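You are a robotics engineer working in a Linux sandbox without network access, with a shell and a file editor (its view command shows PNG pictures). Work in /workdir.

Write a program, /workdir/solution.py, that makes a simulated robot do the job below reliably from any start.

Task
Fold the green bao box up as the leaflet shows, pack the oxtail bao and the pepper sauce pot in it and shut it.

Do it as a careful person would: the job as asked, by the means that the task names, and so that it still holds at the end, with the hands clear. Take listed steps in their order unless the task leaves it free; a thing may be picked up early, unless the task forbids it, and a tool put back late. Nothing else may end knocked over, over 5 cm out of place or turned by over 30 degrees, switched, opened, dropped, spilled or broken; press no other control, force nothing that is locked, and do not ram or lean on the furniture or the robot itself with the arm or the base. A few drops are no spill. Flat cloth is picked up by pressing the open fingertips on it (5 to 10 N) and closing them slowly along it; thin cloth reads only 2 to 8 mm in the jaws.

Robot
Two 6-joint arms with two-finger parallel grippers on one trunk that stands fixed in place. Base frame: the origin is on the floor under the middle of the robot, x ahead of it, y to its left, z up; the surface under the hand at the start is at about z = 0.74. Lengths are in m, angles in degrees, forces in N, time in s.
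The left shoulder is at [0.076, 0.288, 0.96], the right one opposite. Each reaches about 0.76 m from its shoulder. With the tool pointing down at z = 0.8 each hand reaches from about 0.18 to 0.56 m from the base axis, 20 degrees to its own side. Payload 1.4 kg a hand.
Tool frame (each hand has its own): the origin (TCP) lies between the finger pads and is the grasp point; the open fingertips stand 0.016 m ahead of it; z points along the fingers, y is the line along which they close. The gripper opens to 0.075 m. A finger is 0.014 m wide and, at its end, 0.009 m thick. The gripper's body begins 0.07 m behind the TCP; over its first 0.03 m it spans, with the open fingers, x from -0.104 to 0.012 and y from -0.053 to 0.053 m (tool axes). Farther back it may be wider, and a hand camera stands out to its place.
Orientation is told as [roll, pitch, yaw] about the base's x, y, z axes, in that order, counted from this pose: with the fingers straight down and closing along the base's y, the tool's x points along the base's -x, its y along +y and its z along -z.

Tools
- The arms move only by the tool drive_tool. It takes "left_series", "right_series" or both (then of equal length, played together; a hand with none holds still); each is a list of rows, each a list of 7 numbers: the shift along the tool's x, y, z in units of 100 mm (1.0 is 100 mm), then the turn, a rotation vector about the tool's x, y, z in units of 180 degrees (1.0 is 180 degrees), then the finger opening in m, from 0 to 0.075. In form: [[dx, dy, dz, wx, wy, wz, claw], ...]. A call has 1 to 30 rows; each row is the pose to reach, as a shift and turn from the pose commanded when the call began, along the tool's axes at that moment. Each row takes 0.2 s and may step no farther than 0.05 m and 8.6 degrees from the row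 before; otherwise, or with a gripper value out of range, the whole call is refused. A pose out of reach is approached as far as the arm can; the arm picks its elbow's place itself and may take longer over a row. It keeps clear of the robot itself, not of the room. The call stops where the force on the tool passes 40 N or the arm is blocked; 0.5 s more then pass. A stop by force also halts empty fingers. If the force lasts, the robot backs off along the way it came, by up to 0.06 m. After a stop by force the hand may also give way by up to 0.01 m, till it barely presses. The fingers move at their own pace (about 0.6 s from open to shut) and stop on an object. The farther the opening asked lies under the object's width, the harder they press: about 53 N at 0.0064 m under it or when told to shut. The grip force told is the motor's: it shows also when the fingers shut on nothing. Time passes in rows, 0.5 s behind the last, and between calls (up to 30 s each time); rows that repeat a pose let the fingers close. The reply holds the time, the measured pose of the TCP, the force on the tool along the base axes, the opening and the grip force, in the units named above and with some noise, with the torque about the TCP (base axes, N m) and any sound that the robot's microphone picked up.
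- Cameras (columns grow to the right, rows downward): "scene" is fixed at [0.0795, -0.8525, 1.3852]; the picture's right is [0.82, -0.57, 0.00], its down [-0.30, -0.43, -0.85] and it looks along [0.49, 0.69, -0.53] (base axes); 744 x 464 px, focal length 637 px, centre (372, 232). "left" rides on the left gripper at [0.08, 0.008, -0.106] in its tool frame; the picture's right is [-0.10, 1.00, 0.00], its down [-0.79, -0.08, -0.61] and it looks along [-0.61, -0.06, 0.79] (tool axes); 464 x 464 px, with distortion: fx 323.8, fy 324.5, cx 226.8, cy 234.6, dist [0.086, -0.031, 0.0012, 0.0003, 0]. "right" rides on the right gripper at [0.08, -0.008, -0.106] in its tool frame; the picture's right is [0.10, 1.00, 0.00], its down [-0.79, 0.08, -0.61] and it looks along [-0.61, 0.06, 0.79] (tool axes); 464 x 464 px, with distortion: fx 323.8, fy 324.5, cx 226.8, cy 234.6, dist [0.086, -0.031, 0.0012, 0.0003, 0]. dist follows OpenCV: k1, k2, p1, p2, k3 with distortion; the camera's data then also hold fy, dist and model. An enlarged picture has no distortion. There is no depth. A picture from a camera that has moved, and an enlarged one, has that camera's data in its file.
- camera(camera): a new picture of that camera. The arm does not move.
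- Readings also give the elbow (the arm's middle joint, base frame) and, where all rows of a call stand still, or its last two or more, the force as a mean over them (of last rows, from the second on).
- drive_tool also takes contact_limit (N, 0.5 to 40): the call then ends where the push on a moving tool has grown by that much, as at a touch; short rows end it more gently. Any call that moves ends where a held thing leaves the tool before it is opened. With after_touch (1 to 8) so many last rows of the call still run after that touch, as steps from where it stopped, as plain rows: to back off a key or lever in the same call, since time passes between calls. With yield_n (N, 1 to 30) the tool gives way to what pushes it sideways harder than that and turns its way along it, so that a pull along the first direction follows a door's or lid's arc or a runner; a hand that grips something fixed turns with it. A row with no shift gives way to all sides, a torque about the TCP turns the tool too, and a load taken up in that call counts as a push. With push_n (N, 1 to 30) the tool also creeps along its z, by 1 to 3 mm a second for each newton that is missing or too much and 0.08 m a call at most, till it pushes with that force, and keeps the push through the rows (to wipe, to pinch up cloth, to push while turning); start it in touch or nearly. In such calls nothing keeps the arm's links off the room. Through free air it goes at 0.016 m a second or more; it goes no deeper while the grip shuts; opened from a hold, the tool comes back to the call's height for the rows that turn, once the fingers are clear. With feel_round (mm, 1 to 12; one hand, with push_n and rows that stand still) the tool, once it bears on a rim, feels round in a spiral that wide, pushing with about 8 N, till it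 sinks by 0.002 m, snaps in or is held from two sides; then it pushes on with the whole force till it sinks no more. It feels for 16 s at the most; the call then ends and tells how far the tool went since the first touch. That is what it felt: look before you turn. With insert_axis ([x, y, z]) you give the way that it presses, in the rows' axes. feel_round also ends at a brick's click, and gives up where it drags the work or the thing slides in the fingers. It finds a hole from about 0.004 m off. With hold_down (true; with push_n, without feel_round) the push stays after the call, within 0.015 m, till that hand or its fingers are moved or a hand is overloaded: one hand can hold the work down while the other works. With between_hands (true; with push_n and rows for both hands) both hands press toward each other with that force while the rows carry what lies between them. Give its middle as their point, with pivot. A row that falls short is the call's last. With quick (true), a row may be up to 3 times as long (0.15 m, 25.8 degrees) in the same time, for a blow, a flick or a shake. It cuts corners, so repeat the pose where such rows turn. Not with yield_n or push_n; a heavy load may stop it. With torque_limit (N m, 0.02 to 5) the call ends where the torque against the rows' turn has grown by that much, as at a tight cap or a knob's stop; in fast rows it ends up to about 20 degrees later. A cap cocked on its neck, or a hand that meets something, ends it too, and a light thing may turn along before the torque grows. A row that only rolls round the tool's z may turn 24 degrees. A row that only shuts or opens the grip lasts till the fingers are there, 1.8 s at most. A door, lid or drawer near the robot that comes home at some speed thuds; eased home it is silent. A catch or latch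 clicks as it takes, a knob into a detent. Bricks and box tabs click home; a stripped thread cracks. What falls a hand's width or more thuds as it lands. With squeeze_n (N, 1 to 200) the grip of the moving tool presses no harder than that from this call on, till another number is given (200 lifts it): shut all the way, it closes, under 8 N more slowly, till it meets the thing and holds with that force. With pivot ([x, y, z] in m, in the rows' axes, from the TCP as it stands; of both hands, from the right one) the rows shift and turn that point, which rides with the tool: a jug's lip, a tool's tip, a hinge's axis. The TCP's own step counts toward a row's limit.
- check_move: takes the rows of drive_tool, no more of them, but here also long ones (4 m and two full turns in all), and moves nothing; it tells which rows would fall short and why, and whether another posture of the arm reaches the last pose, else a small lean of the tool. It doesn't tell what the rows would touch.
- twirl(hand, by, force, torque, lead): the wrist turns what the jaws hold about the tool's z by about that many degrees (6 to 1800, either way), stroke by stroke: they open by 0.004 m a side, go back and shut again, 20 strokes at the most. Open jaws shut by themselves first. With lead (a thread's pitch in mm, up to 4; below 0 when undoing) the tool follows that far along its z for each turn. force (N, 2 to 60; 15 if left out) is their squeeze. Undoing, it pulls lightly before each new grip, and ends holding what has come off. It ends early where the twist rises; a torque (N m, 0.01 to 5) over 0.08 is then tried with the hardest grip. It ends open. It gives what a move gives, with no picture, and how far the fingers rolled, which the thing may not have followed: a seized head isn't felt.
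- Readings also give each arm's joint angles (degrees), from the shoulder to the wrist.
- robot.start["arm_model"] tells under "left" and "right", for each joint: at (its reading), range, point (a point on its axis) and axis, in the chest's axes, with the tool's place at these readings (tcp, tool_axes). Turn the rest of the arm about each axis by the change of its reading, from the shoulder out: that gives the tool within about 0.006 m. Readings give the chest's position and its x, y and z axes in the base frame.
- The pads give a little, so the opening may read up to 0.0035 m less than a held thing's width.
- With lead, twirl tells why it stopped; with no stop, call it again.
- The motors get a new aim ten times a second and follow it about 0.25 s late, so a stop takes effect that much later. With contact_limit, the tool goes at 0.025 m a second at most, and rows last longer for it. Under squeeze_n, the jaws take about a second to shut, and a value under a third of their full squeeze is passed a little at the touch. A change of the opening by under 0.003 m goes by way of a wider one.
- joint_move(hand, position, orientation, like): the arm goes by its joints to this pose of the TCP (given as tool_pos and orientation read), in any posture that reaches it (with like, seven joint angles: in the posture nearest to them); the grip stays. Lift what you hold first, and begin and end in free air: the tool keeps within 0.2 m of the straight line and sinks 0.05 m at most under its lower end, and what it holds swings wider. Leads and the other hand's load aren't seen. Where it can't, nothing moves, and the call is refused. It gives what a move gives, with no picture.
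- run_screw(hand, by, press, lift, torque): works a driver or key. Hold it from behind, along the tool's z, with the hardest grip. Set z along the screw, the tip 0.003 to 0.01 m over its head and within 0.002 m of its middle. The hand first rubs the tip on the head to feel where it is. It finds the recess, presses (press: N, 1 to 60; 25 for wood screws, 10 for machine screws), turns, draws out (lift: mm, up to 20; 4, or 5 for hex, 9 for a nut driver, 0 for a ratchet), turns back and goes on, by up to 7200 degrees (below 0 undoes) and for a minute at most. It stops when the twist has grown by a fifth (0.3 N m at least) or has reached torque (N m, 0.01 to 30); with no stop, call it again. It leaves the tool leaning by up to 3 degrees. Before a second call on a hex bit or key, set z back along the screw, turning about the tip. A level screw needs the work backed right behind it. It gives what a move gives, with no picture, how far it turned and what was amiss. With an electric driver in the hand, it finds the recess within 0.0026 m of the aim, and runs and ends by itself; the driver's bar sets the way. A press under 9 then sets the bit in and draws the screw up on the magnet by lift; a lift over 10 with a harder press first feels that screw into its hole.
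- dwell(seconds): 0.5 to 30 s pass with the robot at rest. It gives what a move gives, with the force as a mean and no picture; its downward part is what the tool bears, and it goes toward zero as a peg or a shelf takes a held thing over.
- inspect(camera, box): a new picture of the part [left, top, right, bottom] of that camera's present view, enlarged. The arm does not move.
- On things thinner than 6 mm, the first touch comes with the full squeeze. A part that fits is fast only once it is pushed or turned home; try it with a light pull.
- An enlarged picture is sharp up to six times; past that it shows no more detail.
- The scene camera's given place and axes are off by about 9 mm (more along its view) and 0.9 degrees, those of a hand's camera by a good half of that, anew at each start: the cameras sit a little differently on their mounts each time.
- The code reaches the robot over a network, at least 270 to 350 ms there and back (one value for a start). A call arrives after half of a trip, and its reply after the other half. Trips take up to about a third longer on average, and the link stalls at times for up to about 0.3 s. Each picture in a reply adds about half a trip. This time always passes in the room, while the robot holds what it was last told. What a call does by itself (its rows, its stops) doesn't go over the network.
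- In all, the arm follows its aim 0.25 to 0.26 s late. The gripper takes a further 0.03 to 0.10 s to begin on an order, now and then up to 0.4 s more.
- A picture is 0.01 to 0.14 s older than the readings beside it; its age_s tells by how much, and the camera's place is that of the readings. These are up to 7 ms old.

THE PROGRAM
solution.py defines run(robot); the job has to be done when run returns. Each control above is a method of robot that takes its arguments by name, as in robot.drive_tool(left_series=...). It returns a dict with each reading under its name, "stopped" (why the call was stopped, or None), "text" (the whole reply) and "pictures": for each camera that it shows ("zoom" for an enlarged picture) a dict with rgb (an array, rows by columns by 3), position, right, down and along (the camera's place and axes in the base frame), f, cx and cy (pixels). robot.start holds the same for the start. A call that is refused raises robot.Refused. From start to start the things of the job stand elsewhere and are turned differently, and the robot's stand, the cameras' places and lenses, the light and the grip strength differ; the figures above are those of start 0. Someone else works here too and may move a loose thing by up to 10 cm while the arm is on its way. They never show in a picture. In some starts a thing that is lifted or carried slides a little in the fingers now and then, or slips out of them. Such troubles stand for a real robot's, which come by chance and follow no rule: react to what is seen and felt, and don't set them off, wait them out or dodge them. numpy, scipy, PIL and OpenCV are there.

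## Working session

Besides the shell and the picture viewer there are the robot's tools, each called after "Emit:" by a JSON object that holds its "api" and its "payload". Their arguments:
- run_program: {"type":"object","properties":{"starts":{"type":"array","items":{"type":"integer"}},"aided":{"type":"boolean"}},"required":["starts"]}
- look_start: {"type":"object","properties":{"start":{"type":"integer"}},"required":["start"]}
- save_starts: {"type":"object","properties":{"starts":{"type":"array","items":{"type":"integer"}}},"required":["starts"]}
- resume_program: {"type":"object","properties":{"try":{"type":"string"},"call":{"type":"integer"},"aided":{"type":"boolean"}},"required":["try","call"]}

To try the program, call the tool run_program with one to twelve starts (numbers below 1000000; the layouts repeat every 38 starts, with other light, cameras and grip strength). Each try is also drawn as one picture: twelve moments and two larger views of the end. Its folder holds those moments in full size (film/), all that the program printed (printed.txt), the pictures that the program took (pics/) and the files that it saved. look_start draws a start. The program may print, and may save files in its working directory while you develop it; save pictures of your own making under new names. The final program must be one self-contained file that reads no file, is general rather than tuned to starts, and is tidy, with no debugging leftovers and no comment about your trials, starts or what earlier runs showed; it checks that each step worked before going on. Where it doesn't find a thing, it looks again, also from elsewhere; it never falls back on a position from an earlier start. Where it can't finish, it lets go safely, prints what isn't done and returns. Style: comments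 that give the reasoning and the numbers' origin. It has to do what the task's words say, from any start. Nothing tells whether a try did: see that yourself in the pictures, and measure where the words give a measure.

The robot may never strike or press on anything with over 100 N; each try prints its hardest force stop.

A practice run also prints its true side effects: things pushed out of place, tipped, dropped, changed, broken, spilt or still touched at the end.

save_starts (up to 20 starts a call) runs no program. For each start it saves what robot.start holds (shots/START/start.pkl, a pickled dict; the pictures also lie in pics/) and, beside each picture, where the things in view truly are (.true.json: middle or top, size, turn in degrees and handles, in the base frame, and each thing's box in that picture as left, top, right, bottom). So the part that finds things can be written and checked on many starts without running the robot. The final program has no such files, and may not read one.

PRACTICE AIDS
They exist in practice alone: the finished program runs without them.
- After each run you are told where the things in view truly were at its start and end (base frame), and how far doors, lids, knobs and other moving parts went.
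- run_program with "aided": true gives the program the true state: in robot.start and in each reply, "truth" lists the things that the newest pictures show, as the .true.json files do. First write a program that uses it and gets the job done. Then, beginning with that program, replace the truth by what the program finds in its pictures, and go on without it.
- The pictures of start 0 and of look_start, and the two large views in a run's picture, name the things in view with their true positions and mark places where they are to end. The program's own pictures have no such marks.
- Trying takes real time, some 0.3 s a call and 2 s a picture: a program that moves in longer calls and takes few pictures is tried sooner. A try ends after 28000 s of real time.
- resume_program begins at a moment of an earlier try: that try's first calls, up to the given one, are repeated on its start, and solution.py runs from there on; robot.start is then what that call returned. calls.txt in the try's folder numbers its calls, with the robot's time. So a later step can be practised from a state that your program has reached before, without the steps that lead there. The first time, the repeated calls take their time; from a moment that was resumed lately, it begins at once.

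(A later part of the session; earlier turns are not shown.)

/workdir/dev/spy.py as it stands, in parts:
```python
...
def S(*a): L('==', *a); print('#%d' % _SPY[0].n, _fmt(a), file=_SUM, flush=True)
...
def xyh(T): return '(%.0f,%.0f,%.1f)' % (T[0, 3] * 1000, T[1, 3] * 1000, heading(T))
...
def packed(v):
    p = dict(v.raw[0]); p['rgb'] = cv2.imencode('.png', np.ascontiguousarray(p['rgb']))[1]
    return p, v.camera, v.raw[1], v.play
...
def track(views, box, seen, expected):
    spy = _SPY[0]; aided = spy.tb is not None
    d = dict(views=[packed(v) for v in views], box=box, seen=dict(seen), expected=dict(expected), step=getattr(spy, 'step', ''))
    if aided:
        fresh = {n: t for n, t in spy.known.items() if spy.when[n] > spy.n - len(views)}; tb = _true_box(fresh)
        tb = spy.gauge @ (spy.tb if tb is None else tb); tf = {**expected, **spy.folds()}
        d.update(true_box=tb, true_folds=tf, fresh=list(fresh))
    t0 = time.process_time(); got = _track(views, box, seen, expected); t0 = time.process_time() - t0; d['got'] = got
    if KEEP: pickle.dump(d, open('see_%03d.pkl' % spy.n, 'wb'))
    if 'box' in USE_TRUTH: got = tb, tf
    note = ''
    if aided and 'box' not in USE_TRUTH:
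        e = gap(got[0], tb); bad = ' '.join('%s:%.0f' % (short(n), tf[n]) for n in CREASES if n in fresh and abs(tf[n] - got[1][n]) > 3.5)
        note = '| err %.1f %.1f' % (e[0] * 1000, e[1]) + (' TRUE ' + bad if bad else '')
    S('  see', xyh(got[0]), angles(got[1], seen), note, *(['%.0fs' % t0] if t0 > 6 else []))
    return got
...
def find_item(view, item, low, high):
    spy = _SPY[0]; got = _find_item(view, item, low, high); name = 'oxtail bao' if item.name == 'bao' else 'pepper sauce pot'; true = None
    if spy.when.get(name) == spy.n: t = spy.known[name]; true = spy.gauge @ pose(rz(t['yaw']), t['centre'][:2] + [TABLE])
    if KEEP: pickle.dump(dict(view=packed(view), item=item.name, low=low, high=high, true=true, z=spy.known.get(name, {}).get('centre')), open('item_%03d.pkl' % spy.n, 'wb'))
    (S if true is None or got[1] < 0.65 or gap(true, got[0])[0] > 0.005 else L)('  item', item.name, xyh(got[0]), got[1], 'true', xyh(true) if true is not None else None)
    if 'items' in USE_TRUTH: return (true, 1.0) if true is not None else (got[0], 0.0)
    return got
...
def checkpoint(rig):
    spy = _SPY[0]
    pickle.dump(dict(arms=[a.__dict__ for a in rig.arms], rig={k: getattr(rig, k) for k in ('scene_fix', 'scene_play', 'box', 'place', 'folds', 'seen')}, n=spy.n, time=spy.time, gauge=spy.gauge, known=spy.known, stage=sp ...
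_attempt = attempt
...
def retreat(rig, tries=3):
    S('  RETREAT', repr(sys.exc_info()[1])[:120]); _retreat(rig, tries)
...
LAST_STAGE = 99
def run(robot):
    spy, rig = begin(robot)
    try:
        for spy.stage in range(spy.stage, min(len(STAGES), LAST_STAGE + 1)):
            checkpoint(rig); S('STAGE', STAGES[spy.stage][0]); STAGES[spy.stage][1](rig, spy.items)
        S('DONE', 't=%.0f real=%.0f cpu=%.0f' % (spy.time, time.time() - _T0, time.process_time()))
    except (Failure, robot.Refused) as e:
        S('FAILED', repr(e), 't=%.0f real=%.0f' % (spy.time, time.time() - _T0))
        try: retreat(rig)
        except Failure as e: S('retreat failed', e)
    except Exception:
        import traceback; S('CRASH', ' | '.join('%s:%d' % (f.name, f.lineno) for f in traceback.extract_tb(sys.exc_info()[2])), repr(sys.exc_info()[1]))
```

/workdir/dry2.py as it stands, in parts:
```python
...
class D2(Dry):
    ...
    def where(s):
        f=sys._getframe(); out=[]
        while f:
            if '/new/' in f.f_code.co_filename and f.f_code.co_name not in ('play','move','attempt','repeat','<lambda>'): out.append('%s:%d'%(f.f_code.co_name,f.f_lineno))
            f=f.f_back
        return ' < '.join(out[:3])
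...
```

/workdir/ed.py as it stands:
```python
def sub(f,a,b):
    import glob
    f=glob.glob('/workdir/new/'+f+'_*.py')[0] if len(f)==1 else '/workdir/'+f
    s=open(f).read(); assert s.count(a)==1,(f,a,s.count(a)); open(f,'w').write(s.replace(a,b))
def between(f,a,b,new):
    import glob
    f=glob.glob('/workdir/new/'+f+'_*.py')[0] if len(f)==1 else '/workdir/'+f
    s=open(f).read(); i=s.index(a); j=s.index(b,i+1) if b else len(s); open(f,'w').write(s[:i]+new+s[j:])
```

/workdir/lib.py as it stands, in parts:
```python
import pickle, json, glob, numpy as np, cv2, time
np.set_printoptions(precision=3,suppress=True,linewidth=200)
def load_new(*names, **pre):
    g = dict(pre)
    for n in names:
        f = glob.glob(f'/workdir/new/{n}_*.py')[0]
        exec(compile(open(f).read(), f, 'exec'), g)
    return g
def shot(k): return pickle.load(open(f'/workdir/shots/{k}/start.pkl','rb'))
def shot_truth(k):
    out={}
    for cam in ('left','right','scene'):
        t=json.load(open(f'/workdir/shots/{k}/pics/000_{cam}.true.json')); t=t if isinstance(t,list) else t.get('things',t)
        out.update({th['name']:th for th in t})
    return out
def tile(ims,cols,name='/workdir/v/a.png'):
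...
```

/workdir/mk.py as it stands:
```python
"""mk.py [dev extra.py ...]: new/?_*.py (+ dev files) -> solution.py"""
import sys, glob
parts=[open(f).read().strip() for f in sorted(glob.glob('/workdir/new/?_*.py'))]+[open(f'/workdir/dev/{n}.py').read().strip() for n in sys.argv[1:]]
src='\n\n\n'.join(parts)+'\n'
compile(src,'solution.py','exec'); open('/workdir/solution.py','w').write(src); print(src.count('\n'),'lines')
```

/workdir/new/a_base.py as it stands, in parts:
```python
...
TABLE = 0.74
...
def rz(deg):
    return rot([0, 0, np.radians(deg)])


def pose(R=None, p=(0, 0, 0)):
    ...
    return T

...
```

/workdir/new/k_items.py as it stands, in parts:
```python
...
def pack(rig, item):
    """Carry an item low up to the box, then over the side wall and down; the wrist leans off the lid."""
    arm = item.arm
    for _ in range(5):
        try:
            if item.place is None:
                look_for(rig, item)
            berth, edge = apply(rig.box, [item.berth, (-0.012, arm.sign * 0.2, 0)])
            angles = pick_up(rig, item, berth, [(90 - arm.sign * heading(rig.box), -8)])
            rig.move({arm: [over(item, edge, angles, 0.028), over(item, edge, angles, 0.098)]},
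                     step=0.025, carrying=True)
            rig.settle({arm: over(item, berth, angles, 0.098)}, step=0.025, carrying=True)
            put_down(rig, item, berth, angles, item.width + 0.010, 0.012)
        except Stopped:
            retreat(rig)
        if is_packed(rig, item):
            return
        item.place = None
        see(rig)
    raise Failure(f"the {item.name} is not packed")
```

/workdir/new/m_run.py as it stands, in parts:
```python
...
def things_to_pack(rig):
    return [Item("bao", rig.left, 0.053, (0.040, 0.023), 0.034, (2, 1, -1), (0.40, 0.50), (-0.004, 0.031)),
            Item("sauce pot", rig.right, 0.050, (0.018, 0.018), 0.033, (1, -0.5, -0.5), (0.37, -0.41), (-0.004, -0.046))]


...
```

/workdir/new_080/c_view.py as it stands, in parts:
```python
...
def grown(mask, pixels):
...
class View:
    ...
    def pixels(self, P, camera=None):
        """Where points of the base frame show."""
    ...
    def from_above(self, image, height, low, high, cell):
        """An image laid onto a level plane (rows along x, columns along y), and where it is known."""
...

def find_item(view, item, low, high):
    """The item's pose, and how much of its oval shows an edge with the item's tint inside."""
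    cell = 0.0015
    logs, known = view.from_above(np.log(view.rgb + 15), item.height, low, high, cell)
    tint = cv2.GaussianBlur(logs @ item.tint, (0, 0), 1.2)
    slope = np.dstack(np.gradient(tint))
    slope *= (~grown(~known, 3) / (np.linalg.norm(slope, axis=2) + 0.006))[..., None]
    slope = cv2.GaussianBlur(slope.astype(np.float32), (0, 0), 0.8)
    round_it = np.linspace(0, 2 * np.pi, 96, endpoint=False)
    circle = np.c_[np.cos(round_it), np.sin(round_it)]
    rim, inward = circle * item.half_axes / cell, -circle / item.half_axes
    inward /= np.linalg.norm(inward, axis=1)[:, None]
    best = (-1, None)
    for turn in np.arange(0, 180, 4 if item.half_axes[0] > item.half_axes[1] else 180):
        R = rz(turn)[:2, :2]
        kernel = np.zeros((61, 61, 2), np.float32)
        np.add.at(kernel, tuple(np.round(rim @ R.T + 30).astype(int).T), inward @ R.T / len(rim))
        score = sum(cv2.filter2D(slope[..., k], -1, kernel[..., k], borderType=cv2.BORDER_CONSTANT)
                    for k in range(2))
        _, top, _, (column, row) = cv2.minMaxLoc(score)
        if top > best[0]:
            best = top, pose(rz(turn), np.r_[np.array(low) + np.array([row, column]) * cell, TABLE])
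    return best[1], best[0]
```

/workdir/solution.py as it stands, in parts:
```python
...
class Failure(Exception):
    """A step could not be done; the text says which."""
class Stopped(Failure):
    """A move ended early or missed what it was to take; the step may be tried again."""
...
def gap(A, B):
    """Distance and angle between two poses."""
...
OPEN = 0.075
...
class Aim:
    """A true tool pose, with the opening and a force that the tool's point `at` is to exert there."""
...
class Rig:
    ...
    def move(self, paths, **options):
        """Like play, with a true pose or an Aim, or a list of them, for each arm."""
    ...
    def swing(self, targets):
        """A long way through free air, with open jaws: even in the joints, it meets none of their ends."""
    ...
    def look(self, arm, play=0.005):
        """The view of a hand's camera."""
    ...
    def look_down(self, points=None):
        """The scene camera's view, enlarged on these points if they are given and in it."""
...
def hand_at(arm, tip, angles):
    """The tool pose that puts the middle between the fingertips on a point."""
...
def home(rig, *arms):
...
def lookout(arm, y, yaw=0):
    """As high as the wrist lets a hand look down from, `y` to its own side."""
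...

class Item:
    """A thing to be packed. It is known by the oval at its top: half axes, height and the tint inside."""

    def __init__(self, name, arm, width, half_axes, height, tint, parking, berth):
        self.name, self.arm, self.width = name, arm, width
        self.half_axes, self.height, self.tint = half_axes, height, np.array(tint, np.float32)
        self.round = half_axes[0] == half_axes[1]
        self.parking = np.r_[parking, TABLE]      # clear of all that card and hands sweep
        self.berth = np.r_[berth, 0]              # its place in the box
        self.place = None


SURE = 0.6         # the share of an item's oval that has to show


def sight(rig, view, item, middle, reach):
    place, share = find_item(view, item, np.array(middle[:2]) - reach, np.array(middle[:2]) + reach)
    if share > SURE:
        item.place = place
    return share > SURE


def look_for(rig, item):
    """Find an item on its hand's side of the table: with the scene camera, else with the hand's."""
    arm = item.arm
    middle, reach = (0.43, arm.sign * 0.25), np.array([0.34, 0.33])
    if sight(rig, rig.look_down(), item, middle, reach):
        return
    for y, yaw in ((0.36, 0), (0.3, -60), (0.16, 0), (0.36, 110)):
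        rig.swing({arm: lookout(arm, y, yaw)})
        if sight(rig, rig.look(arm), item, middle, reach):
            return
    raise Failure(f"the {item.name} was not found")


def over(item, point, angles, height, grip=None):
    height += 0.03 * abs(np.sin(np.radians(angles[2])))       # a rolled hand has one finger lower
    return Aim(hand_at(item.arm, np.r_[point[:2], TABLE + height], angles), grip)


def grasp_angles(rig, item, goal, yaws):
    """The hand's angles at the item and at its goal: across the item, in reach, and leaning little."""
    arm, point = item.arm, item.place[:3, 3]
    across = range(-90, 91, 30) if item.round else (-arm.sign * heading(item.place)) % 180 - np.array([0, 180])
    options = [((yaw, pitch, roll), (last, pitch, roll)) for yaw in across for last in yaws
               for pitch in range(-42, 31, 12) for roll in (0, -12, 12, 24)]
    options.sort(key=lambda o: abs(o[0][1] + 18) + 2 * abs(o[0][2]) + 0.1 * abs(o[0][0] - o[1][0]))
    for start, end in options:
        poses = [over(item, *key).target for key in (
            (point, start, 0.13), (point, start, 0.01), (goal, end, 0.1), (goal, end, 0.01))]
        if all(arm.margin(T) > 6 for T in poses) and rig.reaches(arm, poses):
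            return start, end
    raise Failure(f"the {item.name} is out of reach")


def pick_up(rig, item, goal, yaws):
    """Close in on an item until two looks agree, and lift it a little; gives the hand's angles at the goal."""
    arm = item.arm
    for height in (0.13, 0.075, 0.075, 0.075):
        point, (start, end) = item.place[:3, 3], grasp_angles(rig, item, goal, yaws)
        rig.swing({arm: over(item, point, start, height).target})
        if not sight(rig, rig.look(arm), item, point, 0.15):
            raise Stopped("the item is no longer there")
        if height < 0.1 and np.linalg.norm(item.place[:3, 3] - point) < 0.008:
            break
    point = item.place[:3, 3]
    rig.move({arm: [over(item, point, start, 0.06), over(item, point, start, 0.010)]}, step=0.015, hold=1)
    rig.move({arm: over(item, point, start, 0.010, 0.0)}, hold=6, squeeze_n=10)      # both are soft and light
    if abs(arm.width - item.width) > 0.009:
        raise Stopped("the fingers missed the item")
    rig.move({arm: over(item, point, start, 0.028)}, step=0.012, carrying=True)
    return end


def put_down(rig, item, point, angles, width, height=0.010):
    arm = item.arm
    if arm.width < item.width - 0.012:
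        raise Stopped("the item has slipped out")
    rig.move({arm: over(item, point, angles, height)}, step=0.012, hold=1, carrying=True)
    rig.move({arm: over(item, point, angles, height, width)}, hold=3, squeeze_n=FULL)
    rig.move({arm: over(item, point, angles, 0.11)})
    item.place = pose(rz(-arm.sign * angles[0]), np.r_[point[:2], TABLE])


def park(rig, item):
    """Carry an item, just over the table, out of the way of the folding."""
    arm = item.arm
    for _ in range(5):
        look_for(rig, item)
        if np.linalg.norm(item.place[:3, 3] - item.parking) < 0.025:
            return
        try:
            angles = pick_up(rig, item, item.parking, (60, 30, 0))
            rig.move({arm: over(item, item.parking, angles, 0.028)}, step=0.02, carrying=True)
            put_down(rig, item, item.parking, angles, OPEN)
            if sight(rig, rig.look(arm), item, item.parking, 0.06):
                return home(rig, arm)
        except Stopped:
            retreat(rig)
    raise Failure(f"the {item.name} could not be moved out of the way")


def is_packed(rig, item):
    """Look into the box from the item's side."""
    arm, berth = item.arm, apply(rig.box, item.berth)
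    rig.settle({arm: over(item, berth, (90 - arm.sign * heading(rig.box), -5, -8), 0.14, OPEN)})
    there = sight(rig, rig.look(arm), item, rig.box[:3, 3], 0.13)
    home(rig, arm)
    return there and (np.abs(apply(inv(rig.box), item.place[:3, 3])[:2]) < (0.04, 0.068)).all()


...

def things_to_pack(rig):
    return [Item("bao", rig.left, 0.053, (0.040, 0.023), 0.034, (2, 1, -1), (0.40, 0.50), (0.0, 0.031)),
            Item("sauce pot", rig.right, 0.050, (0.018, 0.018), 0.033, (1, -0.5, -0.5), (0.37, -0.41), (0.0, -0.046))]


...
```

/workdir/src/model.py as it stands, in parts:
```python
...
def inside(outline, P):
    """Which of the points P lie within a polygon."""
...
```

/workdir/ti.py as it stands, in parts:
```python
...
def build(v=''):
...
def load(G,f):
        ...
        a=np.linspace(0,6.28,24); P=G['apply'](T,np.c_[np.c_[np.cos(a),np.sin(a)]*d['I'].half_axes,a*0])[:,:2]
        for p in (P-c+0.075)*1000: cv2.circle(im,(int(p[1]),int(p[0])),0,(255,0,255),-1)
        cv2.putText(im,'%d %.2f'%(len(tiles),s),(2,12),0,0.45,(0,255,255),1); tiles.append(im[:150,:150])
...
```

View /workdir/v/a.png

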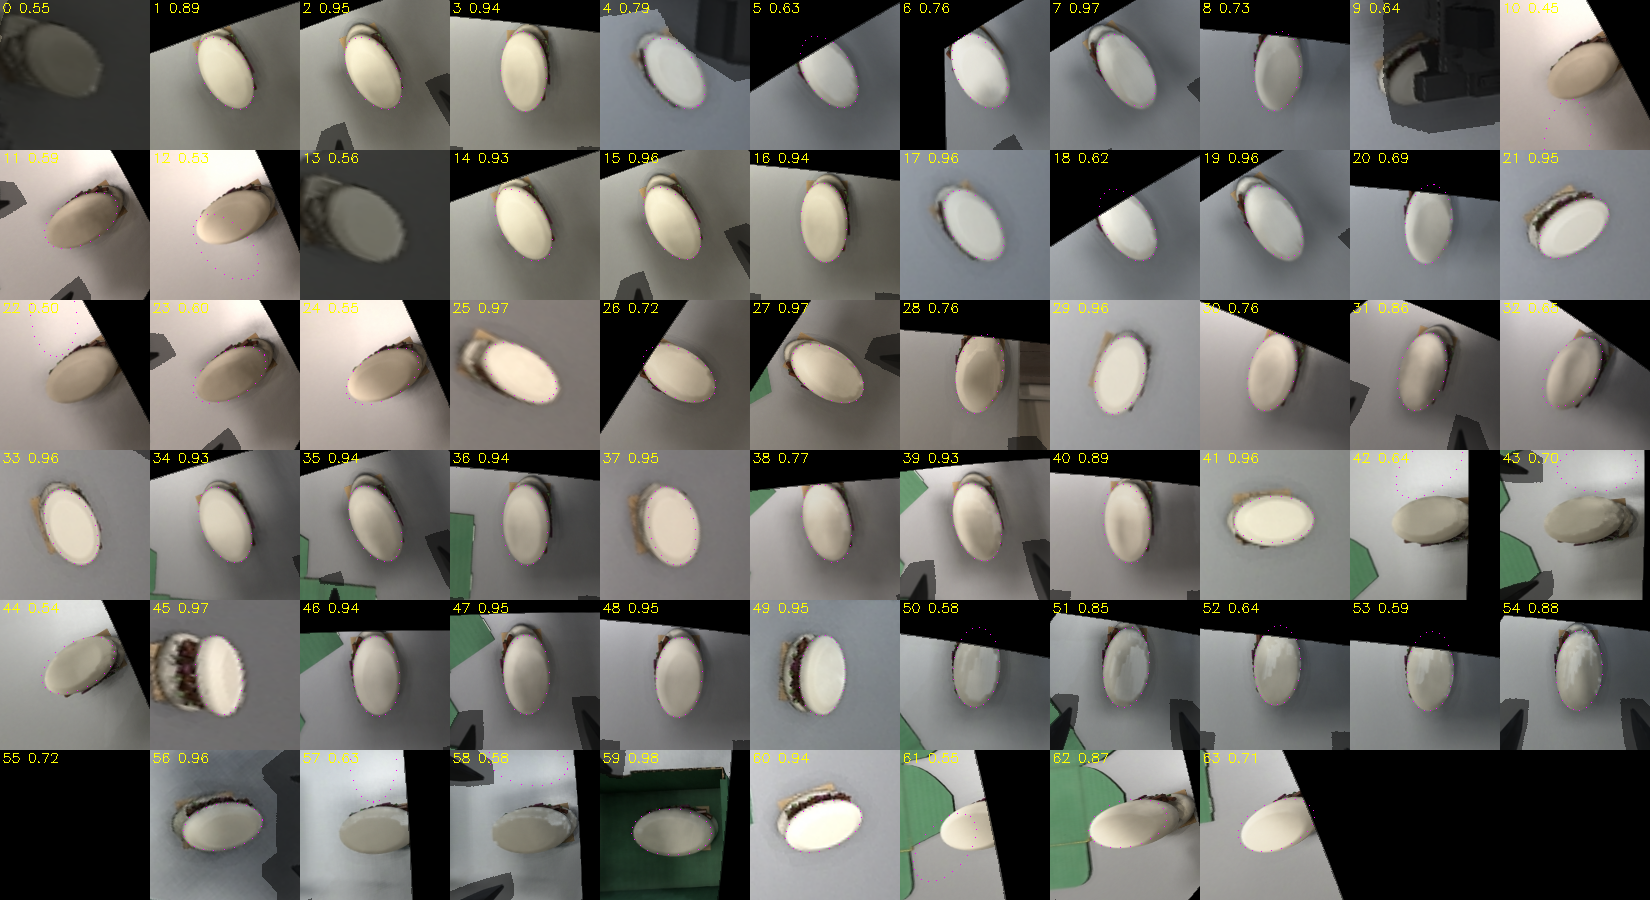

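```bash
cd /workdir && python3 - <<'EOF'
s=open('new/c_view.py').read(); s=s[:s.index('def find_item(')]+'''def find_item(view, item, low, high):
    """The item's pose, and how much of its oval shows an edge with the item's tint inside.

    The table may be lighter or darker than the item, so of the brightness only the edge's line counts.
    """
    cell = 0.0015
    logs, known = view.from_above(np.log(view.rgb + 15), item.height, low, high, cell)

    def slope(image, blur, faint):       # as a complex number, of length 1 on a clear edge
        rows, columns = np.gradient(cv2.GaussianBlur(image, (0, 0), blur))
        return (rows + 1j * columns) / np.sqrt(rows ** 2 + columns ** 2 + faint ** 2) * ~grown(~known, 3)

    tint, light = slope(logs @ item.tint, 1.3, 0.008), slope(logs.mean(2), 0.8, 0.012) ** 2
    maps = [cv2.GaussianBlur(part.astype(np.float32), (0, 0), 0.8) for z in (tint, light) for part in (z.real, z.imag)]
    circle = np.exp(1j * np.linspace(0, 2 * np.pi, 96, endpoint=False))
    long, short = np.array(item.half_axes) / cell
    best = (-1, None)
    for turn in np.arange(0, 180, 180 if item.round else 4):
        turned = np.exp(1j * np.radians(turn))
        rim = (long * circle.real + 1j * short * circle.imag) * turned
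        inward = -np.exp(1j * np.angle(short * circle.real + 1j * long * circle.imag)) * turned
        cells, score = tuple(np.round([rim.real + 30, rim.imag + 30]).astype(int)), 0
        for image, wanted in zip(maps, (inward.real, inward.imag, (inward ** 2).real, (inward ** 2).imag)):
            kernel = np.zeros((61, 61), np.float32)
            np.add.at(kernel, cells, wanted / (2 * len(rim)))
            score = score + cv2.filter2D(image, -1, kernel, borderType=cv2.BORDER_CONSTANT)
        _, top, _, (column, row) = cv2.minMaxLoc(score)
        if top > best[0]:
            best = top, pose(rz(turn), np.r_[np.array(low) + np.array([row, column]) * cell, TABLE])
    return best[1], best[0]
'''
open('new/c_view.py','w').write(s)
from ed import *
sub('m','(2, 1, -1)','(0.7, 0.3, -1)')
EOF
cat > ti2.py <<'EOF'
from ti import *
def one(f):
    d=load(G,f); v=d['V']; t=d['true']; T,s=G['find_item'](v,d['I'],d['low'],d['high'])
    if t is None: return f,np.nan,s,np.zeros(3)
    c=t[:2,3]; T,s=G['find_item'](v,d['I'],d['low'],d['high'])
    e=np.r_[(T[:2,3]-c)*1000,(G['heading'](T)-G['heading'](t)+90)%180-90 if not d['I'].round else 0]
    # hide the item and see what else scores, anywhere
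    P=G['apply'](t,G['corners']((-.043,.043) if not d['I'].round else (-.026,.026),(-.028,.028),(0,0.043)))
    m=np.zeros(v.blocked.shape,np.uint8); cv2.fillConvexPoly(m,cv2.convexHull(v.pixels(P).astype(np.int32)),1); v.blocked=v.blocked|(m>0)
    sg=1 if d['item']=='bao' else -1
    return f,s,G['find_item'](v,d['I'],np.array([0.09,sg*0.25-0.33]),np.array([0.77,sg*0.25+0.33]))[1],e
fs=[f for f in sorted(glob.glob(os.environ.get('PAT','runs/0[78]*/item_*.pkl'))) if pickle.load(open(f,'rb'))['item'][:3]==sys.argv[1]]
from multiprocessing import Pool
cv2.setNumThreads(1)
for v in sys.argv[2:]:
    G=build(v)
    with Pool(2) as p: R=p.map(one,fs)
    s=np.array([r[1] for r in R]); o=np.array([r[2] for r in R]); E=np.array([r[3] for r in R]); good=(np.abs(E[:,:2]).max(1)<10)&~np.isnan(s)
    print('==',v); print('true low',[(k,round(s[k],2)) for k in np.argsort(np.where(good,s,9))[:12]]); print('false high',[(k,round(o[k],2)) for k in np.argsort(-o)[:6]])
    print('wrong',[(k,round(s[k],2)) for k in np.flatnonzero(~good&~np.isnan(s))],'err',np.abs(E[good]).mean(0).round(1),np.abs(E[good]).max(0).round(1))
EOF
python3 ti2.py bao '' '1.3, 0.008=>1.3, 0.004' '0.8, 0.012=>0.8, 0.025' '(0.040, 0.023), 0.034=>(0.039, 0.0235), 0.036' 2>&1 | sed 's/np.[a-z0-9]*//g'; python3 ti2.py sau ''| sed 's/np.[a-z0-9]*//g'
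```

```text
== 
true low [((61), (0.45)), ((50), (0.48)), ((53), (0.5)), ((42), (0.52)), ((22), (0.54)), ((10), (0.55)), ((57), (0.56)), ((43), (0.56)), ((28), (0.56)), ((60), (0.56)), ((38), (0.56)), ((18), (0.57))]
false high [((62), (0.45)), ((57), (0.44)), ((45), (0.44)), ((60), (0.43)), ((25), (0.43)), ((41), (0.42))]
wrong [((0), (0.33)), ((9), (0.41)), ((13), (0.3)), ((45), (0.59)), ((55), (0.29)), ((56), (0.57))] err [3.4 3.1 6.1] [10.   9.4 16.4]
== 1.3, 0.008=>1.3, 0.004
true low [((61), (0.48)), ((50), (0.5)), ((53), (0.51)), ((42), (0.53)), ((22), (0.56)), ((10), (0.56)), ((57), (0.57)), ((28), (0.57)), ((38), (0.58)), ((18), (0.59)), ((14), (0.59)), ((1), (0.59))]
false high [((62), (0.51)), ((45), (0.49)), ((60), (0.48)), ((57), (0.47)), ((41), (0.46)), ((25), (0.45))]
wrong [((0), (0.37)), ((9), (0.44)), ((13), (0.33)), ((23), (0.66)), ((43), (0.58)), ((55), (0.34)), ((56), (0.6))] err [3.4 3.2 6.1] [ 9.8  9.  13.7]
== 0.8, 0.012=>0.8, 0.025
true low [((61), (0.44)), ((50), (0.46)), ((53), (0.48)), ((42), (0.5)), ((22), (0.51)), ((10), (0.51)), ((57), (0.52)), ((60), (0.53)), ((33), (0.54)), ((28), (0.54)), ((38), (0.54)), ((30), (0.55))]
false high [((62), (0.42)), ((57), (0.42)), ((60), (0.41)), ((45), (0.41)), ((41), (0.4)), ((25), (0.4))]
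wrong [((0), (0.32)), ((9), (0.38)), ((13), (0.27)), ((43), (0.52)), ((45), (0.57)), ((55), (0.27)), ((56), (0.56))] err [3.3 2.9 5.2] [10.   9.  13.3]
== (0.040, 0.023), 0.034=>(0.039, 0.0235), 0.036
true low [((61), (0.45)), ((50), (0.49)), ((53), (0.51)), ((42), (0.54)), ((60), (0.56)), ((10), (0.56)), ((22), (0.57)), ((51), (0.57)), ((28), (0.57)), ((18), (0.57)), ((33), (0.57)), ((8), (0.58))]
false high [((57), (0.46)), ((62), (0.45)), ((60), (0.44)), ((25), (0.43)), ((41), (0.42)), ((45), (0.42))]
wrong [((0), (0.31)), ((9), (0.39)), ((13), (0.3)), ((43), (0.58)), ((45), (0.6)), ((52), (0.59)), ((55), (0.29)), ((56), (0.55)), ((62), (0.62))] err [4.3 3.4 5.8] [10.   9.4 13.7]
== 
true low [((13), (0.44)), ((36), (0.64)), ((2), (0.96)), ((37), (0.96)), ((15), (0.97)), ((10), (0.97)), ((40), (0.97)), ((23), (0.97)), ((31), (0.97)), ((44), (0.97)), ((57), (0.97)), ((21), (0.97))]
false high [((56), (0.63)), ((54), (0.58)), ((38), (0.48)), ((25), (0.46)), ((21), (0.43)), ((0), (0.43))]
wrong [((0), (0.98)), ((4), (0.37)), ((8), (0.42)), ((35), (0.39)), ((51), (0.98)), ((53), (0.98))] err [3.  2.8 0. ] [8.2 9.  0. ]
```

```bash
cd /workdir && sed -i 's/cv2.circle(im,(int(p\[1\]),int(p\[0\])),0,(255,0,255),-1)/cv2.circle(im,(int(p[1]),int(p[0])),1,(255,0,255),-1)/' ti.py && python3 ti.py bao | awk '{printf "%s %s %s %s %s %s | ", $1,$2,$3,$4,$5,$6; if(NR%3==0) print ""}'
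```

```text
0 076_12/048 0.33 214.1 -399.3 -9.5 | 1 076_12/051 0.57 -6.0 1.5 -1.5 | 2 076_12/054 0.68 -6.0 -1.5 -1.5 | 
3 076_12/062 0.61 -4.8 -0.3 0.5 | 4 076_13/044 0.64 0.0 -3.5 10.5 | 5 076_13/047 0.58 -3.0 3.0 -1.5 | 
6 076_13/050 0.59 -3.5 5.1 -5.5 | 7 076_13/053 0.75 -3.0 1.5 -5.5 | 8 076_13/061 0.60 -3.7 2.1 -8.5 | 
9 076_8/044 0.41 -217.6 -204.9 -28.7 | 10 076_8/047 0.55 -6.0 7.5 3.3 | 11 076_8/050 0.65 -7.5 7.5 7.3 | 
12 076_8/058 0.64 -8.1 7.0 -3.7 | 13 077_12/045 0.30 235.7 -385.8 22.4 | 14 077_12/048 0.57 -4.5 0.0 -1.6 | 
15 077_12/051 0.67 -6.0 -1.5 -1.6 | 16 077_12/059 0.62 -5.0 0.2 -0.6 | 17 077_13/043 0.66 1.6 -5.4 10.1 | 
18 077_13/046 0.57 0.0 1.5 -1.9 | 19 077_13/049 0.75 -1.5 0.0 -5.9 | 20 077_13/057 0.59 -2.1 1.9 -3.9 | 
21 077_8/043 0.63 -0.1 -5.4 -9.3 | 22 077_8/046 0.54 -3.0 4.5 6.7 | 23 077_8/049 0.64 -4.5 7.5 6.7 | 
24 077_8/057 0.63 -0.2 9.0 -7.3 | 25 078_11/039 0.59 -1.2 0.2 -10.1 | 26 078_11/042 0.58 0.0 3.0 1.9 | 
27 078_11/045 0.63 -1.5 0.0 1.9 | 28 078_11/053 0.56 -2.4 4.3 -9.1 | 29 078_17/045 0.66 -2.9 -9.4 13.7 | 
30 078_17/048 0.58 -4.5 0.0 -6.3 | 31 078_17/051 0.62 -3.0 -4.5 9.7 | 32 078_17/059 0.61 -1.6 -2.7 9.7 | 
33 078_2/037 0.59 -0.6 -0.7 -9.6 | 34 078_2/044 0.67 -6.0 1.5 -9.6 | 35 078_2/047 0.73 0.0 0.0 6.4 | 
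36 078_2/055 0.69 -0.8 -0.3 4.4 | 37 078_7/039 0.72 0.8 -1.4 1.4 | 38 078_7/042 0.56 -6.0 3.0 -2.6 | 
39 078_7/045 0.60 -3.0 1.5 5.4 | 40 078_7/053 0.61 -2.7 2.7 4.4 | 41 080_14/043 0.64 -0.8 -2.4 8.4 | 
42 080_14/046 0.52 -6.0 4.5 8.4 | 43 080_14/049 0.56 -7.5 7.5 16.4 | 44 080_14/057 0.62 -10.0 4.6 4.4 | 
45 080_16/039 0.59 -5.7 -49.3 -3.1 | 46 080_16/042 0.68 0.0 -3.0 8.9 | 47 080_16/045 0.66 -1.5 -3.0 4.9 | 
48 080_16/053 0.69 2.5 4.2 -4.1 | 49 080_3/041 0.59 0.6 -2.5 -1.4 | 50 080_3/044 0.48 -7.5 1.5 -5.4 | 
51 080_3/047 0.58 -7.5 -3.0 6.6 | 52 080_3/055 0.57 -9.8 -1.9 8.6 | 53 080_3/431 0.50 -5.3 2.1 4.0 | 
54 080_3/434 0.66 -6.0 0.0 4.0 | 55 080_3/443 0.29 19.4 -280.9 88.0 | 56 080_3/448 0.57 1.9 -12.5 -12.0 | 
57 080_3/451 0.56 1.5 1.5 8.0 | 58 080_3/454 0.61 3.0 7.5 8.0 | 59 080_3/464 0.73 8.6 -3.3 -8.0 | 
60 080_5/043 0.56 -3.2 -4.3 -5.3 | 61 080_5/046 0.45 0.0 4.5 -5.3 | 62 080_5/049 0.62 0.0 6.0 -13.3 | 
63 080_5/057 0.58 0.7 2.5 -8.3 | 
```

View /workdir/v/a.png

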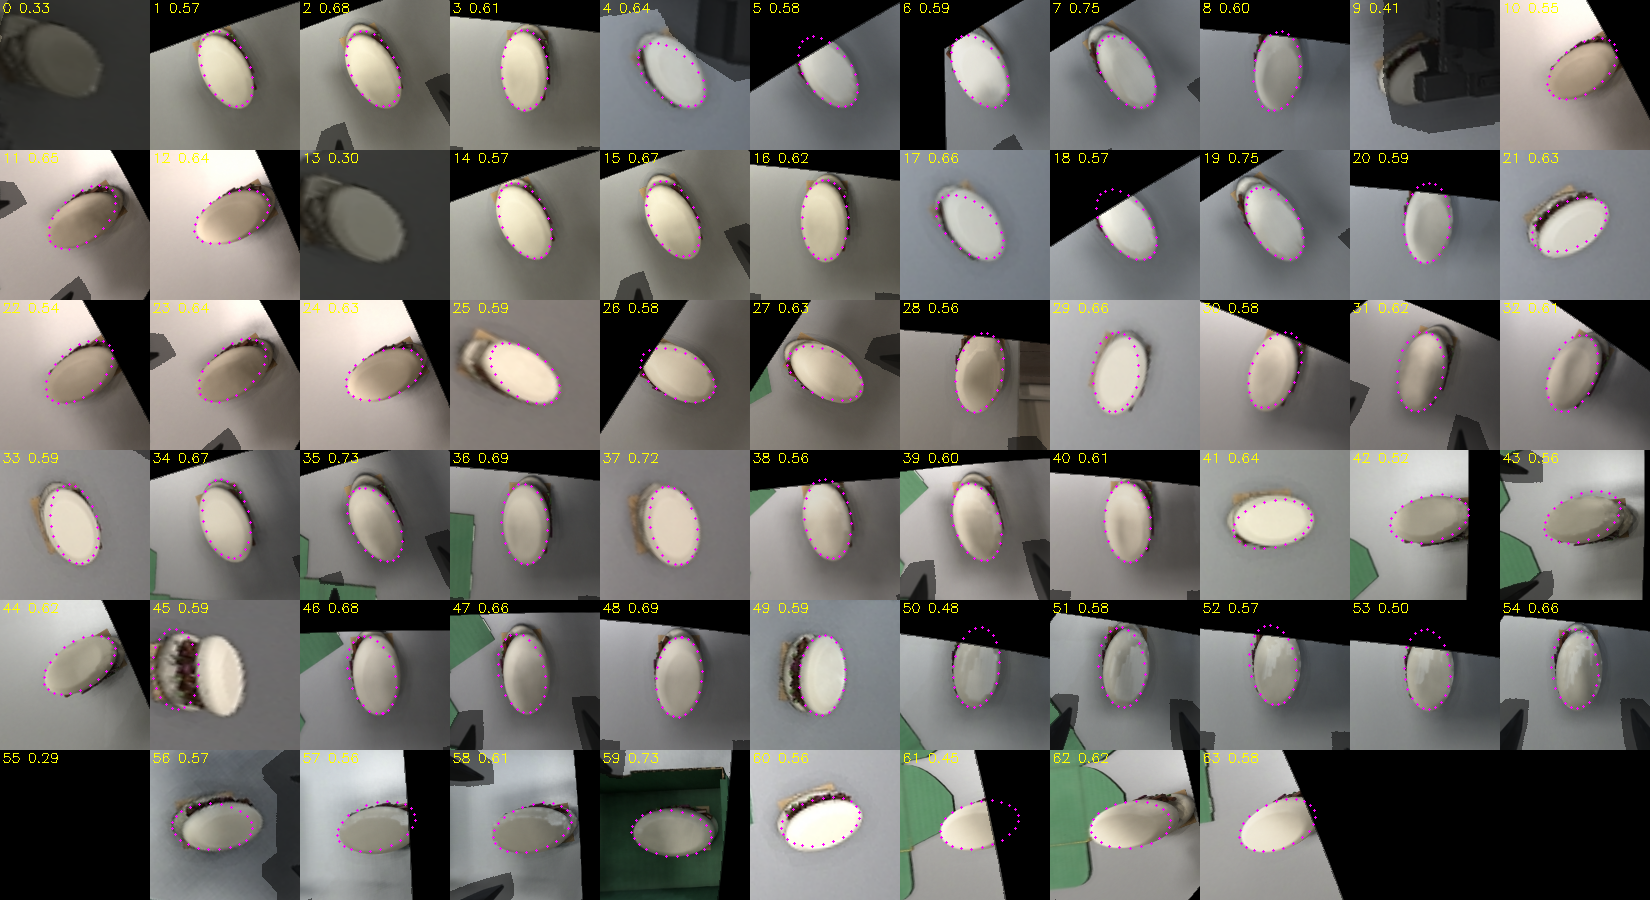

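```bash
cd /workdir && python3 - <<'EOF'
from ed import *
sub('c','tint, light = slope(logs @ item.tint, 1.3, 0.008), slope(logs.mean(2), 0.8, 0.012) ** 2','tint, light = 0.3 * slope(logs @ item.tint, 1.3, 0.008), 0.7 * slope(logs.mean(2), 0.8, 0.015) ** 2')
sub('c','wanted / (2 * len(rim))','wanted / len(rim)')
EOF
python3 ti2.py bao '' '0.3 * slope=>0.15 * slope;;0.7 * slope=>0.85 * slope' '(0.040, 0.023), 0.034=>(0.040, 0.0235), 0.032' '(0.040, 0.023), 0.034=>(0.041, 0.024), 0.034' '(0.7, 0.3, -1)=>(1.2, 0.7, -1.3)' 2>&1 | sed 's/np.[a-z0-9]*//g; s/[()]//g'; python3 ti2.py sau ''| sed 's/np.[a-z0-9]*//g; s/[()]//g'
```

```text
Still running in the background as job /tmp/bash_jobs.1000/dce2f7f72558 (pid 3912).
```

```bash
cat /tmp/bash_jobs.1000/dce2f7f72558/stdout
```

```text
== 
true low [61, 0.45, 53, 0.48, 50, 0.48, 42, 0.49, 22, 0.53, 10, 0.54, 57, 0.54, 43, 0.55, 20, 0.57, 18, 0.57, 58, 0.58, 28, 0.58]
false high [62, 0.45, 25, 0.43, 57, 0.42, 60, 0.41, 41, 0.41, 63, 0.4]
wrong [0, 0.34, 9, 0.39, 13, 0.32, 52, 0.55, 55, 0.31] err [3.2 3.1 5.2] [10.   9.  16.4]
== 0.3 * slope=>0.15 * slope;;0.7 * slope=>0.85 * slope
true low [61, 0.45, 53, 0.47, 42, 0.48, 50, 0.49, 22, 0.53, 57, 0.53, 10, 0.54, 43, 0.56, 20, 0.57, 58, 0.57, 32, 0.57, 18, 0.58]
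false high [41, 0.47, 62, 0.46, 37, 0.44, 60, 0.44, 46, 0.44, 38, 0.44]
wrong [0, 0.36, 9, 0.39, 13, 0.34, 52, 0.53, 55, 0.35] err [3.2 3.1 5.2] [10.   9.  16.4]
== 0.040, 0.023, 0.034=>0.040, 0.0235, 0.032
true low [61, 0.45, 53, 0.47, 50, 0.48, 42, 0.49, 22, 0.53, 10, 0.54, 57, 0.55, 43, 0.56, 52, 0.56, 20, 0.57, 18, 0.58, 58, 0.58]
false high [62, 0.45, 57, 0.44, 25, 0.43, 41, 0.42, 60, 0.41, 33, 0.4]
wrong [0, 0.35, 9, 0.38, 13, 0.33, 55, 0.31] err [2.6 2.8 6. ] [ 8.6  7.5 16.4]
== 0.040, 0.023, 0.034=>0.041, 0.024, 0.034
true low [61, 0.43, 53, 0.46, 42, 0.49, 22, 0.53, 10, 0.53, 32, 0.54, 20, 0.54, 57, 0.54, 8, 0.56, 18, 0.56, 28, 0.56, 63, 0.57]
false high [57, 0.44, 62, 0.44, 25, 0.43, 60, 0.41, 41, 0.41, 63, 0.41]
wrong [0, 0.34, 9, 0.38, 12, 0.64, 13, 0.35, 23, 0.64, 43, 0.59, 50, 0.47, 51, 0.59, 52, 0.55, 55, 0.31] err [3.8 3.5 5.4] [10.   9.   9.7]
== 0.7, 0.3, -1=>1.2, 0.7, -1.3
true low [61, 0.47, 42, 0.5, 53, 0.5, 57, 0.52, 10, 0.52, 50, 0.53, 22, 0.54, 52, 0.56, 43, 0.59, 18, 0.6, 20, 0.6, 5, 0.61]
false high [29, 0.56, 62, 0.56, 25, 0.53, 57, 0.53, 61, 0.52, 55, 0.46]
wrong [0, 0.42, 9, 0.38, 13, 0.44, 55, 0.47] err [3.  3.  4.4] [10.   9.   9.5]
== 
true low [13, 0.43, 36, 0.56, 2, 0.95, 37, 0.95, 15, 0.95, 57, 0.95, 21, 0.95, 10, 0.95, 33, 0.95, 40, 0.95, 23, 0.96, 44, 0.96]
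false high [56, 0.65, 54, 0.56, 35, 0.44, 38, 0.43, 0, 0.43, 25, 0.41]
wrong [0, 0.97, 4, 0.34, 8, 0.35, 35, 0.44, 51, 0.97, 53, 0.97] err [3.1 2.8 0. ] [8.2 9.  0. ]
```

```bash
cd /workdir && python3 - <<'EOF'
from ed import *
sub('c','0.3 * slope(logs @ item.tint, 1.3, 0.008), 0.7 * slope','0.4 * slope(logs @ item.tint, 1.3, 0.008), 0.6 * slope')
between('k','class Item:','def grasp_angles(','''class Item:
    """A thing to be packed. It is known by the oval at its top: half axes, height and the tint inside."""

    def __init__(self, name, arm, width, half_axes, height, tint, sure, parking, berth):
        self.name, self.arm, self.width = name, arm, width
        self.half_axes, self.height, self.tint = half_axes, height, np.array(tint, np.float32)
        self.round = half_axes[0] == half_axes[1]
        self.sure = sure                          # a share of the oval that nothing else on the table reaches
        self.parking = np.r_[parking, TABLE]      # clear of all that card and hands sweep
        self.berth = np.r_[berth, 0]              # its place in the box
        self.place = None


def things_to_pack(rig):
    """The bao is known by its upper bun, the pot by the red disc on its lid."""
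    return [Item("bao", rig.left, 0.053, (0.039, 0.023), 0.032, (0.7, 0.3, -1), 0.49, (0.40, 0.50), (-0.004, 0.031)),
            Item("sauce pot", rig.right, 0.050, (0.018, 0.018), 0.033, (1, -0.5, -0.5), 0.75,
                 (0.37, -0.41), (-0.004, -0.046))]


def sight(view, item, middle, reach):
    place, share = find_item(view, item, np.array(middle[:2]) - reach, np.array(middle[:2]) + reach)
    item.place = place if share > item.sure else None
    return item.place is not None


def look_for(rig, item, from_afar):
    """Find an item on its hand's side of the table: with the scene camera, else with the hand's."""
    arm = item.arm
    middle, reach = (0.43, arm.sign * 0.27), np.array([0.34, 0.36])
    if from_afar and sight(rig.look_down(), item, middle, reach):
        return
    for y, yaw in ((0.36, 0), (0.3, -60), (0.16, 0), (0.36, 110)):
        rig.swing({arm: lookout(arm, y, yaw)})
        if sight(rig.look(arm), item, middle, reach):
            return
    raise Stopped(f"the {item.name} was not found")


def over(item, point, angles, height, grip=None):
    height += 0.03 * abs(np.sin(np.radians(angles[2])))       # a rolled hand has one finger lower
    return Aim(hand_at(item.arm, np.r_[point[:2], TABLE + height], angles), grip)


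def eyeing(item, point, angles, height):
    """Drawn back along its fingers to a height, the hand has all of the item in its picture."""
    T = over(item, point, angles, 0.03).target
    return pose(None, T[:3, 2] / T[2, 2] * (height - 0.03)) @ T


''')
sub('k','''        poses = [over(item, *key).target for key in (
            (point, start, 0.13), (point, start, 0.01), (goal, end, 0.1), (goal, end, 0.01))]''','''        poses = [eyeing(item, point, start, 0.12)] + [
            over(item, *key).target for key in ((point, start, 0.01), (goal, end, 0.1), (goal, end, 0.01))]''')
sub('k','for height in (0.13, 0.075, 0.075, 0.075):','for height in (0.12, 0.08, 0.08, 0.08):')
sub('k','''        rig.swing({arm: over(item, point, start, height).target})
        if not sight(rig, rig.look(arm), item, point, 0.15):''','''        rig.swing({arm: eyeing(item, point, start, height)})
        if not sight(rig.look(arm), item, point, 0.15):''')
sub('k','''    item.place = pose(rz(-arm.sign * angles[0]), np.r_[point[:2], TABLE])
''','')
between('k','def park(','def is_packed(','''def park(rig, item):
    """Carry an item, just over the table, out of the way of the folding."""
    arm = item.arm
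    for number in range(6):
        try:
            look_for(rig, item, number % 2 == 0)
            if np.linalg.norm(item.place[:3, 3] - item.parking) > 0.025:
                angles = pick_up(rig, item, item.parking, [(60, None), (30, None), (0, None)])
                rig.move({arm: over(item, item.parking, angles, 0.028)}, step=0.02, carrying=True)
                put_down(rig, item, item.parking, angles, OPEN)
                rig.move({arm: eyeing(item, item.parking, angles, 0.11)}, hold=1)
                if not sight(rig.look(arm), item, item.parking, 0.06):
                    raise Stopped("the item is not where it was put")
            return home(rig, arm)
        except Stopped:
            retreat(rig)
    raise Failure(f"the {item.name} could not be moved out of the way")


''')
sub('k','there = sight(rig, rig.look(arm), item, rig.box[:3, 3], 0.13)','there = sight(rig.look(arm), item, rig.box[:3, 3], 0.13)')
sub('k','''    for _ in range(5):
        try:
            if item.place is None:
                look_for(rig, item)''','''    for number in range(6):
        try:
            if item.place is None:
                look_for(rig, item, number % 2 == 1)''')
between('m','def things_to_pack(','def run(','')
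s=open('dev/spy.py').read()
s=s.replace("if 'box' in USE_TRUTH: got = tb, tf","if 'box' in USE_TRUTH: got = tb, tf, 1.0")
s=s.replace("S('  see', xyh(got[0]), angles(got[1], seen), note,","S('  see', xyh(got[0]), angles(got[1], seen), 'q%.0f' % (got[2] * 100), note,")
s=s.replace("'folds', 'seen')","'folds', 'seen', 'locked')")
s=s.replace("got[1] < 0.65 or gap(true, got[0])[0] > 0.005","got[1] < item.sure + 0.05 or gap(true, got[0])[0] > 0.009")
open('dev/spy.py','w').write(s)
EOF
cat dry2.py | head -60; python3 mk.py spy && python3 -m pyflakes solution.py 2>/dev/null | head
```

```text
"""Dry run of the whole chain in new/: joint margins, trunk, card (transit rows), items, arm against arm."""
import sys, glob, numpy as np
import clear as C
from dry import Dry
from lib import shot, shot_truth
G={}
for f in sorted(glob.glob('/workdir/new/?_*.py')): exec(compile(open(f).read().replace('length) < 0.014','length) < 9'),f,'exec'),G)
globals().update({k:v for k,v in G.items() if not k.startswith('__')})
class D2(Dry):
    def __init__(s,start,warn=3): Dry.__init__(s,dict(G,Arm=C.Arm),start,warn); s.rig=None; s.items=[]; s.check=False; s.hook=D2.row; s.worst={}
    def where(s):
        f=sys._getframe(); out=[]
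        while f:
            if '/new/' in f.f_code.co_filename and f.f_code.co_name not in ('play','move','attempt','repeat','<lambda>'): out.append('%s:%d'%(f.f_code.co_name,f.f_lineno))
            f=f.f_back
        return ' < '.join(out[:3])
    def note(s,kind,mm,what,lim):
        if mm<lim and mm<s.worst.get(kind,(999,))[0]: s.worst[kind]=(mm,what)
    def row(s):
        for side in s.moving:
            T,w,q=s.T[side],s.w[side],s.q[side]
            P=C.all_parts(side,T,w,q); N=[n for n,v in P.items() if n not in('upper','elbow','fore') for _ in v]; V=np.vstack([v for n,v in P.items() if n not in('upper','elbow','fore')])
            d=V[:,0]-np.interp(np.abs(V[:,1]),(0.17,0.3),(0.175,0.05)); s.note(side+' trunk',d.min()*1000,N[d.argmin()]+str(np.round(V[d.argmin()],2)),0)
            if not s.check: continue
            w_=s.where()
            if s.transit and "drag" not in w_:
                c=C.clearance(side,T,w,C.card_points(s.rig.folds,s.rig.box),True,q); n=min(c,key=lambda k:c[k][0]+(99 if c[k][1]=='table' else 0)); s.note(side+' card',c[n][0],n+'-'+c[n][1],6)
            for it in s.items:
                if it.place is not None and it.arm.side==side and not any(k in w_ for k in ('pick_up','put_down','park','pack')):
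                    t=np.linspace(0,6.28,16); Q=np.array([it.place[:3,3]+[r*np.cos(a),r*np.sin(a),z] for a in t for r,z in ((it.half_axes[0]+.006,.03),(.02,.042))])
                    c=C.clearance(side,T,w,(Q,np.zeros(len(Q),int)),True,q); n=min(c,key=lambda k:c[k][0]+(999 if c[k][1]=='table' else 0))
                    if c[n][1]!='table': s.note(side+' item',c[n][0],n,20)
        if s.check and np.linalg.norm(s.T['left'][:3,3]-s.T['right'][:3,3])<0.33:
            b=C.between(s.T['left'],s.w['left'],s.T['right'],s.w['right']).split(); s.note('arms',float(b[1]),b[0],15)
    def drive_tool(s,**kw):
        s.moving=[k for k in s.arms if k+'_series' in kw]; s.worst={}
        r=Dry.drive_tool(s,**kw)
        if s.worst: print('#%d'%s.n,{k:'%.0f %s'%v for k,v in s.worst.items()},s.where())
        for k in s.arms: r[k+'_grip_width']=max(s.w[k],s.held.get(k,0.0011))
        if 'lock_side' in s.where():
            for k in s.moving: r[k+'_grip_width']=max(s.w[k],0.0063)
            if kw.get('squeeze_n')==6 and len(kw[s.moving[0]+'_series'])<10: r['heard']='click'
        return r
    def check_move(s,**k): return {'text':''}
    held={}; transit=False
def fresh(k=0,box=None,check=True):
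    robot=D2(shot(k)); rig=Rig(robot); robot.rig=rig; rig.box=rig.place=box
    rig.settle({a:Aim(aside(a),OPEN) for a in rig.arms}); home(rig); robot.check=check
    for a in rig.arms: a.lost=False
    return rig
def nosee(rig): rig.seen=dict(rig.folds)
G['see']=nosee
_settle=Rig.settle
def settle(self,paths,**o): self.robot.transit=True; self.move(paths,hold=1,**o); self.robot.transit=False
Rig.settle=settle
def sight(rig,view,item,middle,reach):
    rig.robot.held={item.arm.side:item.width}; return True
G['sight']=sight; Rig.look=lambda *a,**k:None; Rig.look_down=lambda *a,**k:None
def chain(rig,stages,dx=0,dy=0,dh=0):
    items=things_to_pack(rig); rig.robot.items=items
1994 lines
```

```bash
cd /workdir && python3 - <<'EOF'
s=open('dry2.py').read()
s=s.replace('''def sight(rig,view,item,middle,reach):
    rig.robot.held=''','''def sight(view,item,middle,reach):
    if item.place is None or reach==0.06 or reach==0.13: item.place=pose(rz(-60),np.r_[middle[:2],TABLE])
    D2.held=''')
open('dry2.py','w').write(s)
from ed import *
sub('k','''            put_down(rig, item, berth, angles, item.width + 0.010, 0.012)
        except Stopped:
            retreat(rig)
        if is_packed(rig, item):
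            return
        item.place = None
''','''            put_down(rig, item, berth, angles, item.width + 0.010, 0.012)
        except Stopped:
            retreat(rig)
        if is_packed(rig, item):
            return
        item.place = None
''')
EOF
sed -n 60,100p dry2.py; timeout 200 python3 dry2.py 0 0 0 pack | tail -20
```

```text
def chain(rig,stages,dx=0,dy=0,dh=0):
    items=things_to_pack(rig); rig.robot.items=items
    for it in items: it.place=pose(rz(40),it.parking)
    G['bring_to_place']=lambda rig,slack=1: setattr(rig,'box',lying(rig.place[0,3]+dx,rig.place[1,3]+dy,heading(rig.place)+dh))
    rig.place=BACK_PLACE
    for name,stage in STAGES[1:]:
        G['bring_to_place'](rig); rig.robot.check=name[:9] in stages or any(s in name for s in stages); t=rig.robot.time
        print('==',name); stage(rig,items); rig.robot.held={}; print('   %.0f s'%(rig.robot.time-t))
        if 'pack' in name: rig.robot.items=[]
if __name__=='__main__':
    if sys.argv[4:]: G['STIFFNESS']=STIFFNESS*1e3
    a=[float(v) for v in sys.argv[1:4]]
    chain(fresh(0,BACK_PLACE),sys.argv[4:],*a)
== fold the back wall up
#22 {'left trunk': '-21 j5[0.12 0.2  1.02]'} raise_back:69 < fold_back_wall:18
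   96 s
== fold the front wall up
   50 s
== fold the ears in
   107 s
== fold and lock the side walls
   181 s
== pack the bao and the pot
   44 s
== fold the lid's wings and tuck
#197 right margin 2 joint 4 row 16/24  fold_lid_flaps:46 < fold_wings:51
   63 s
== shut the lid
   30 s
```

```bash
cd /workdir && python3 mk.py spy
```

```text
1994 lines
```

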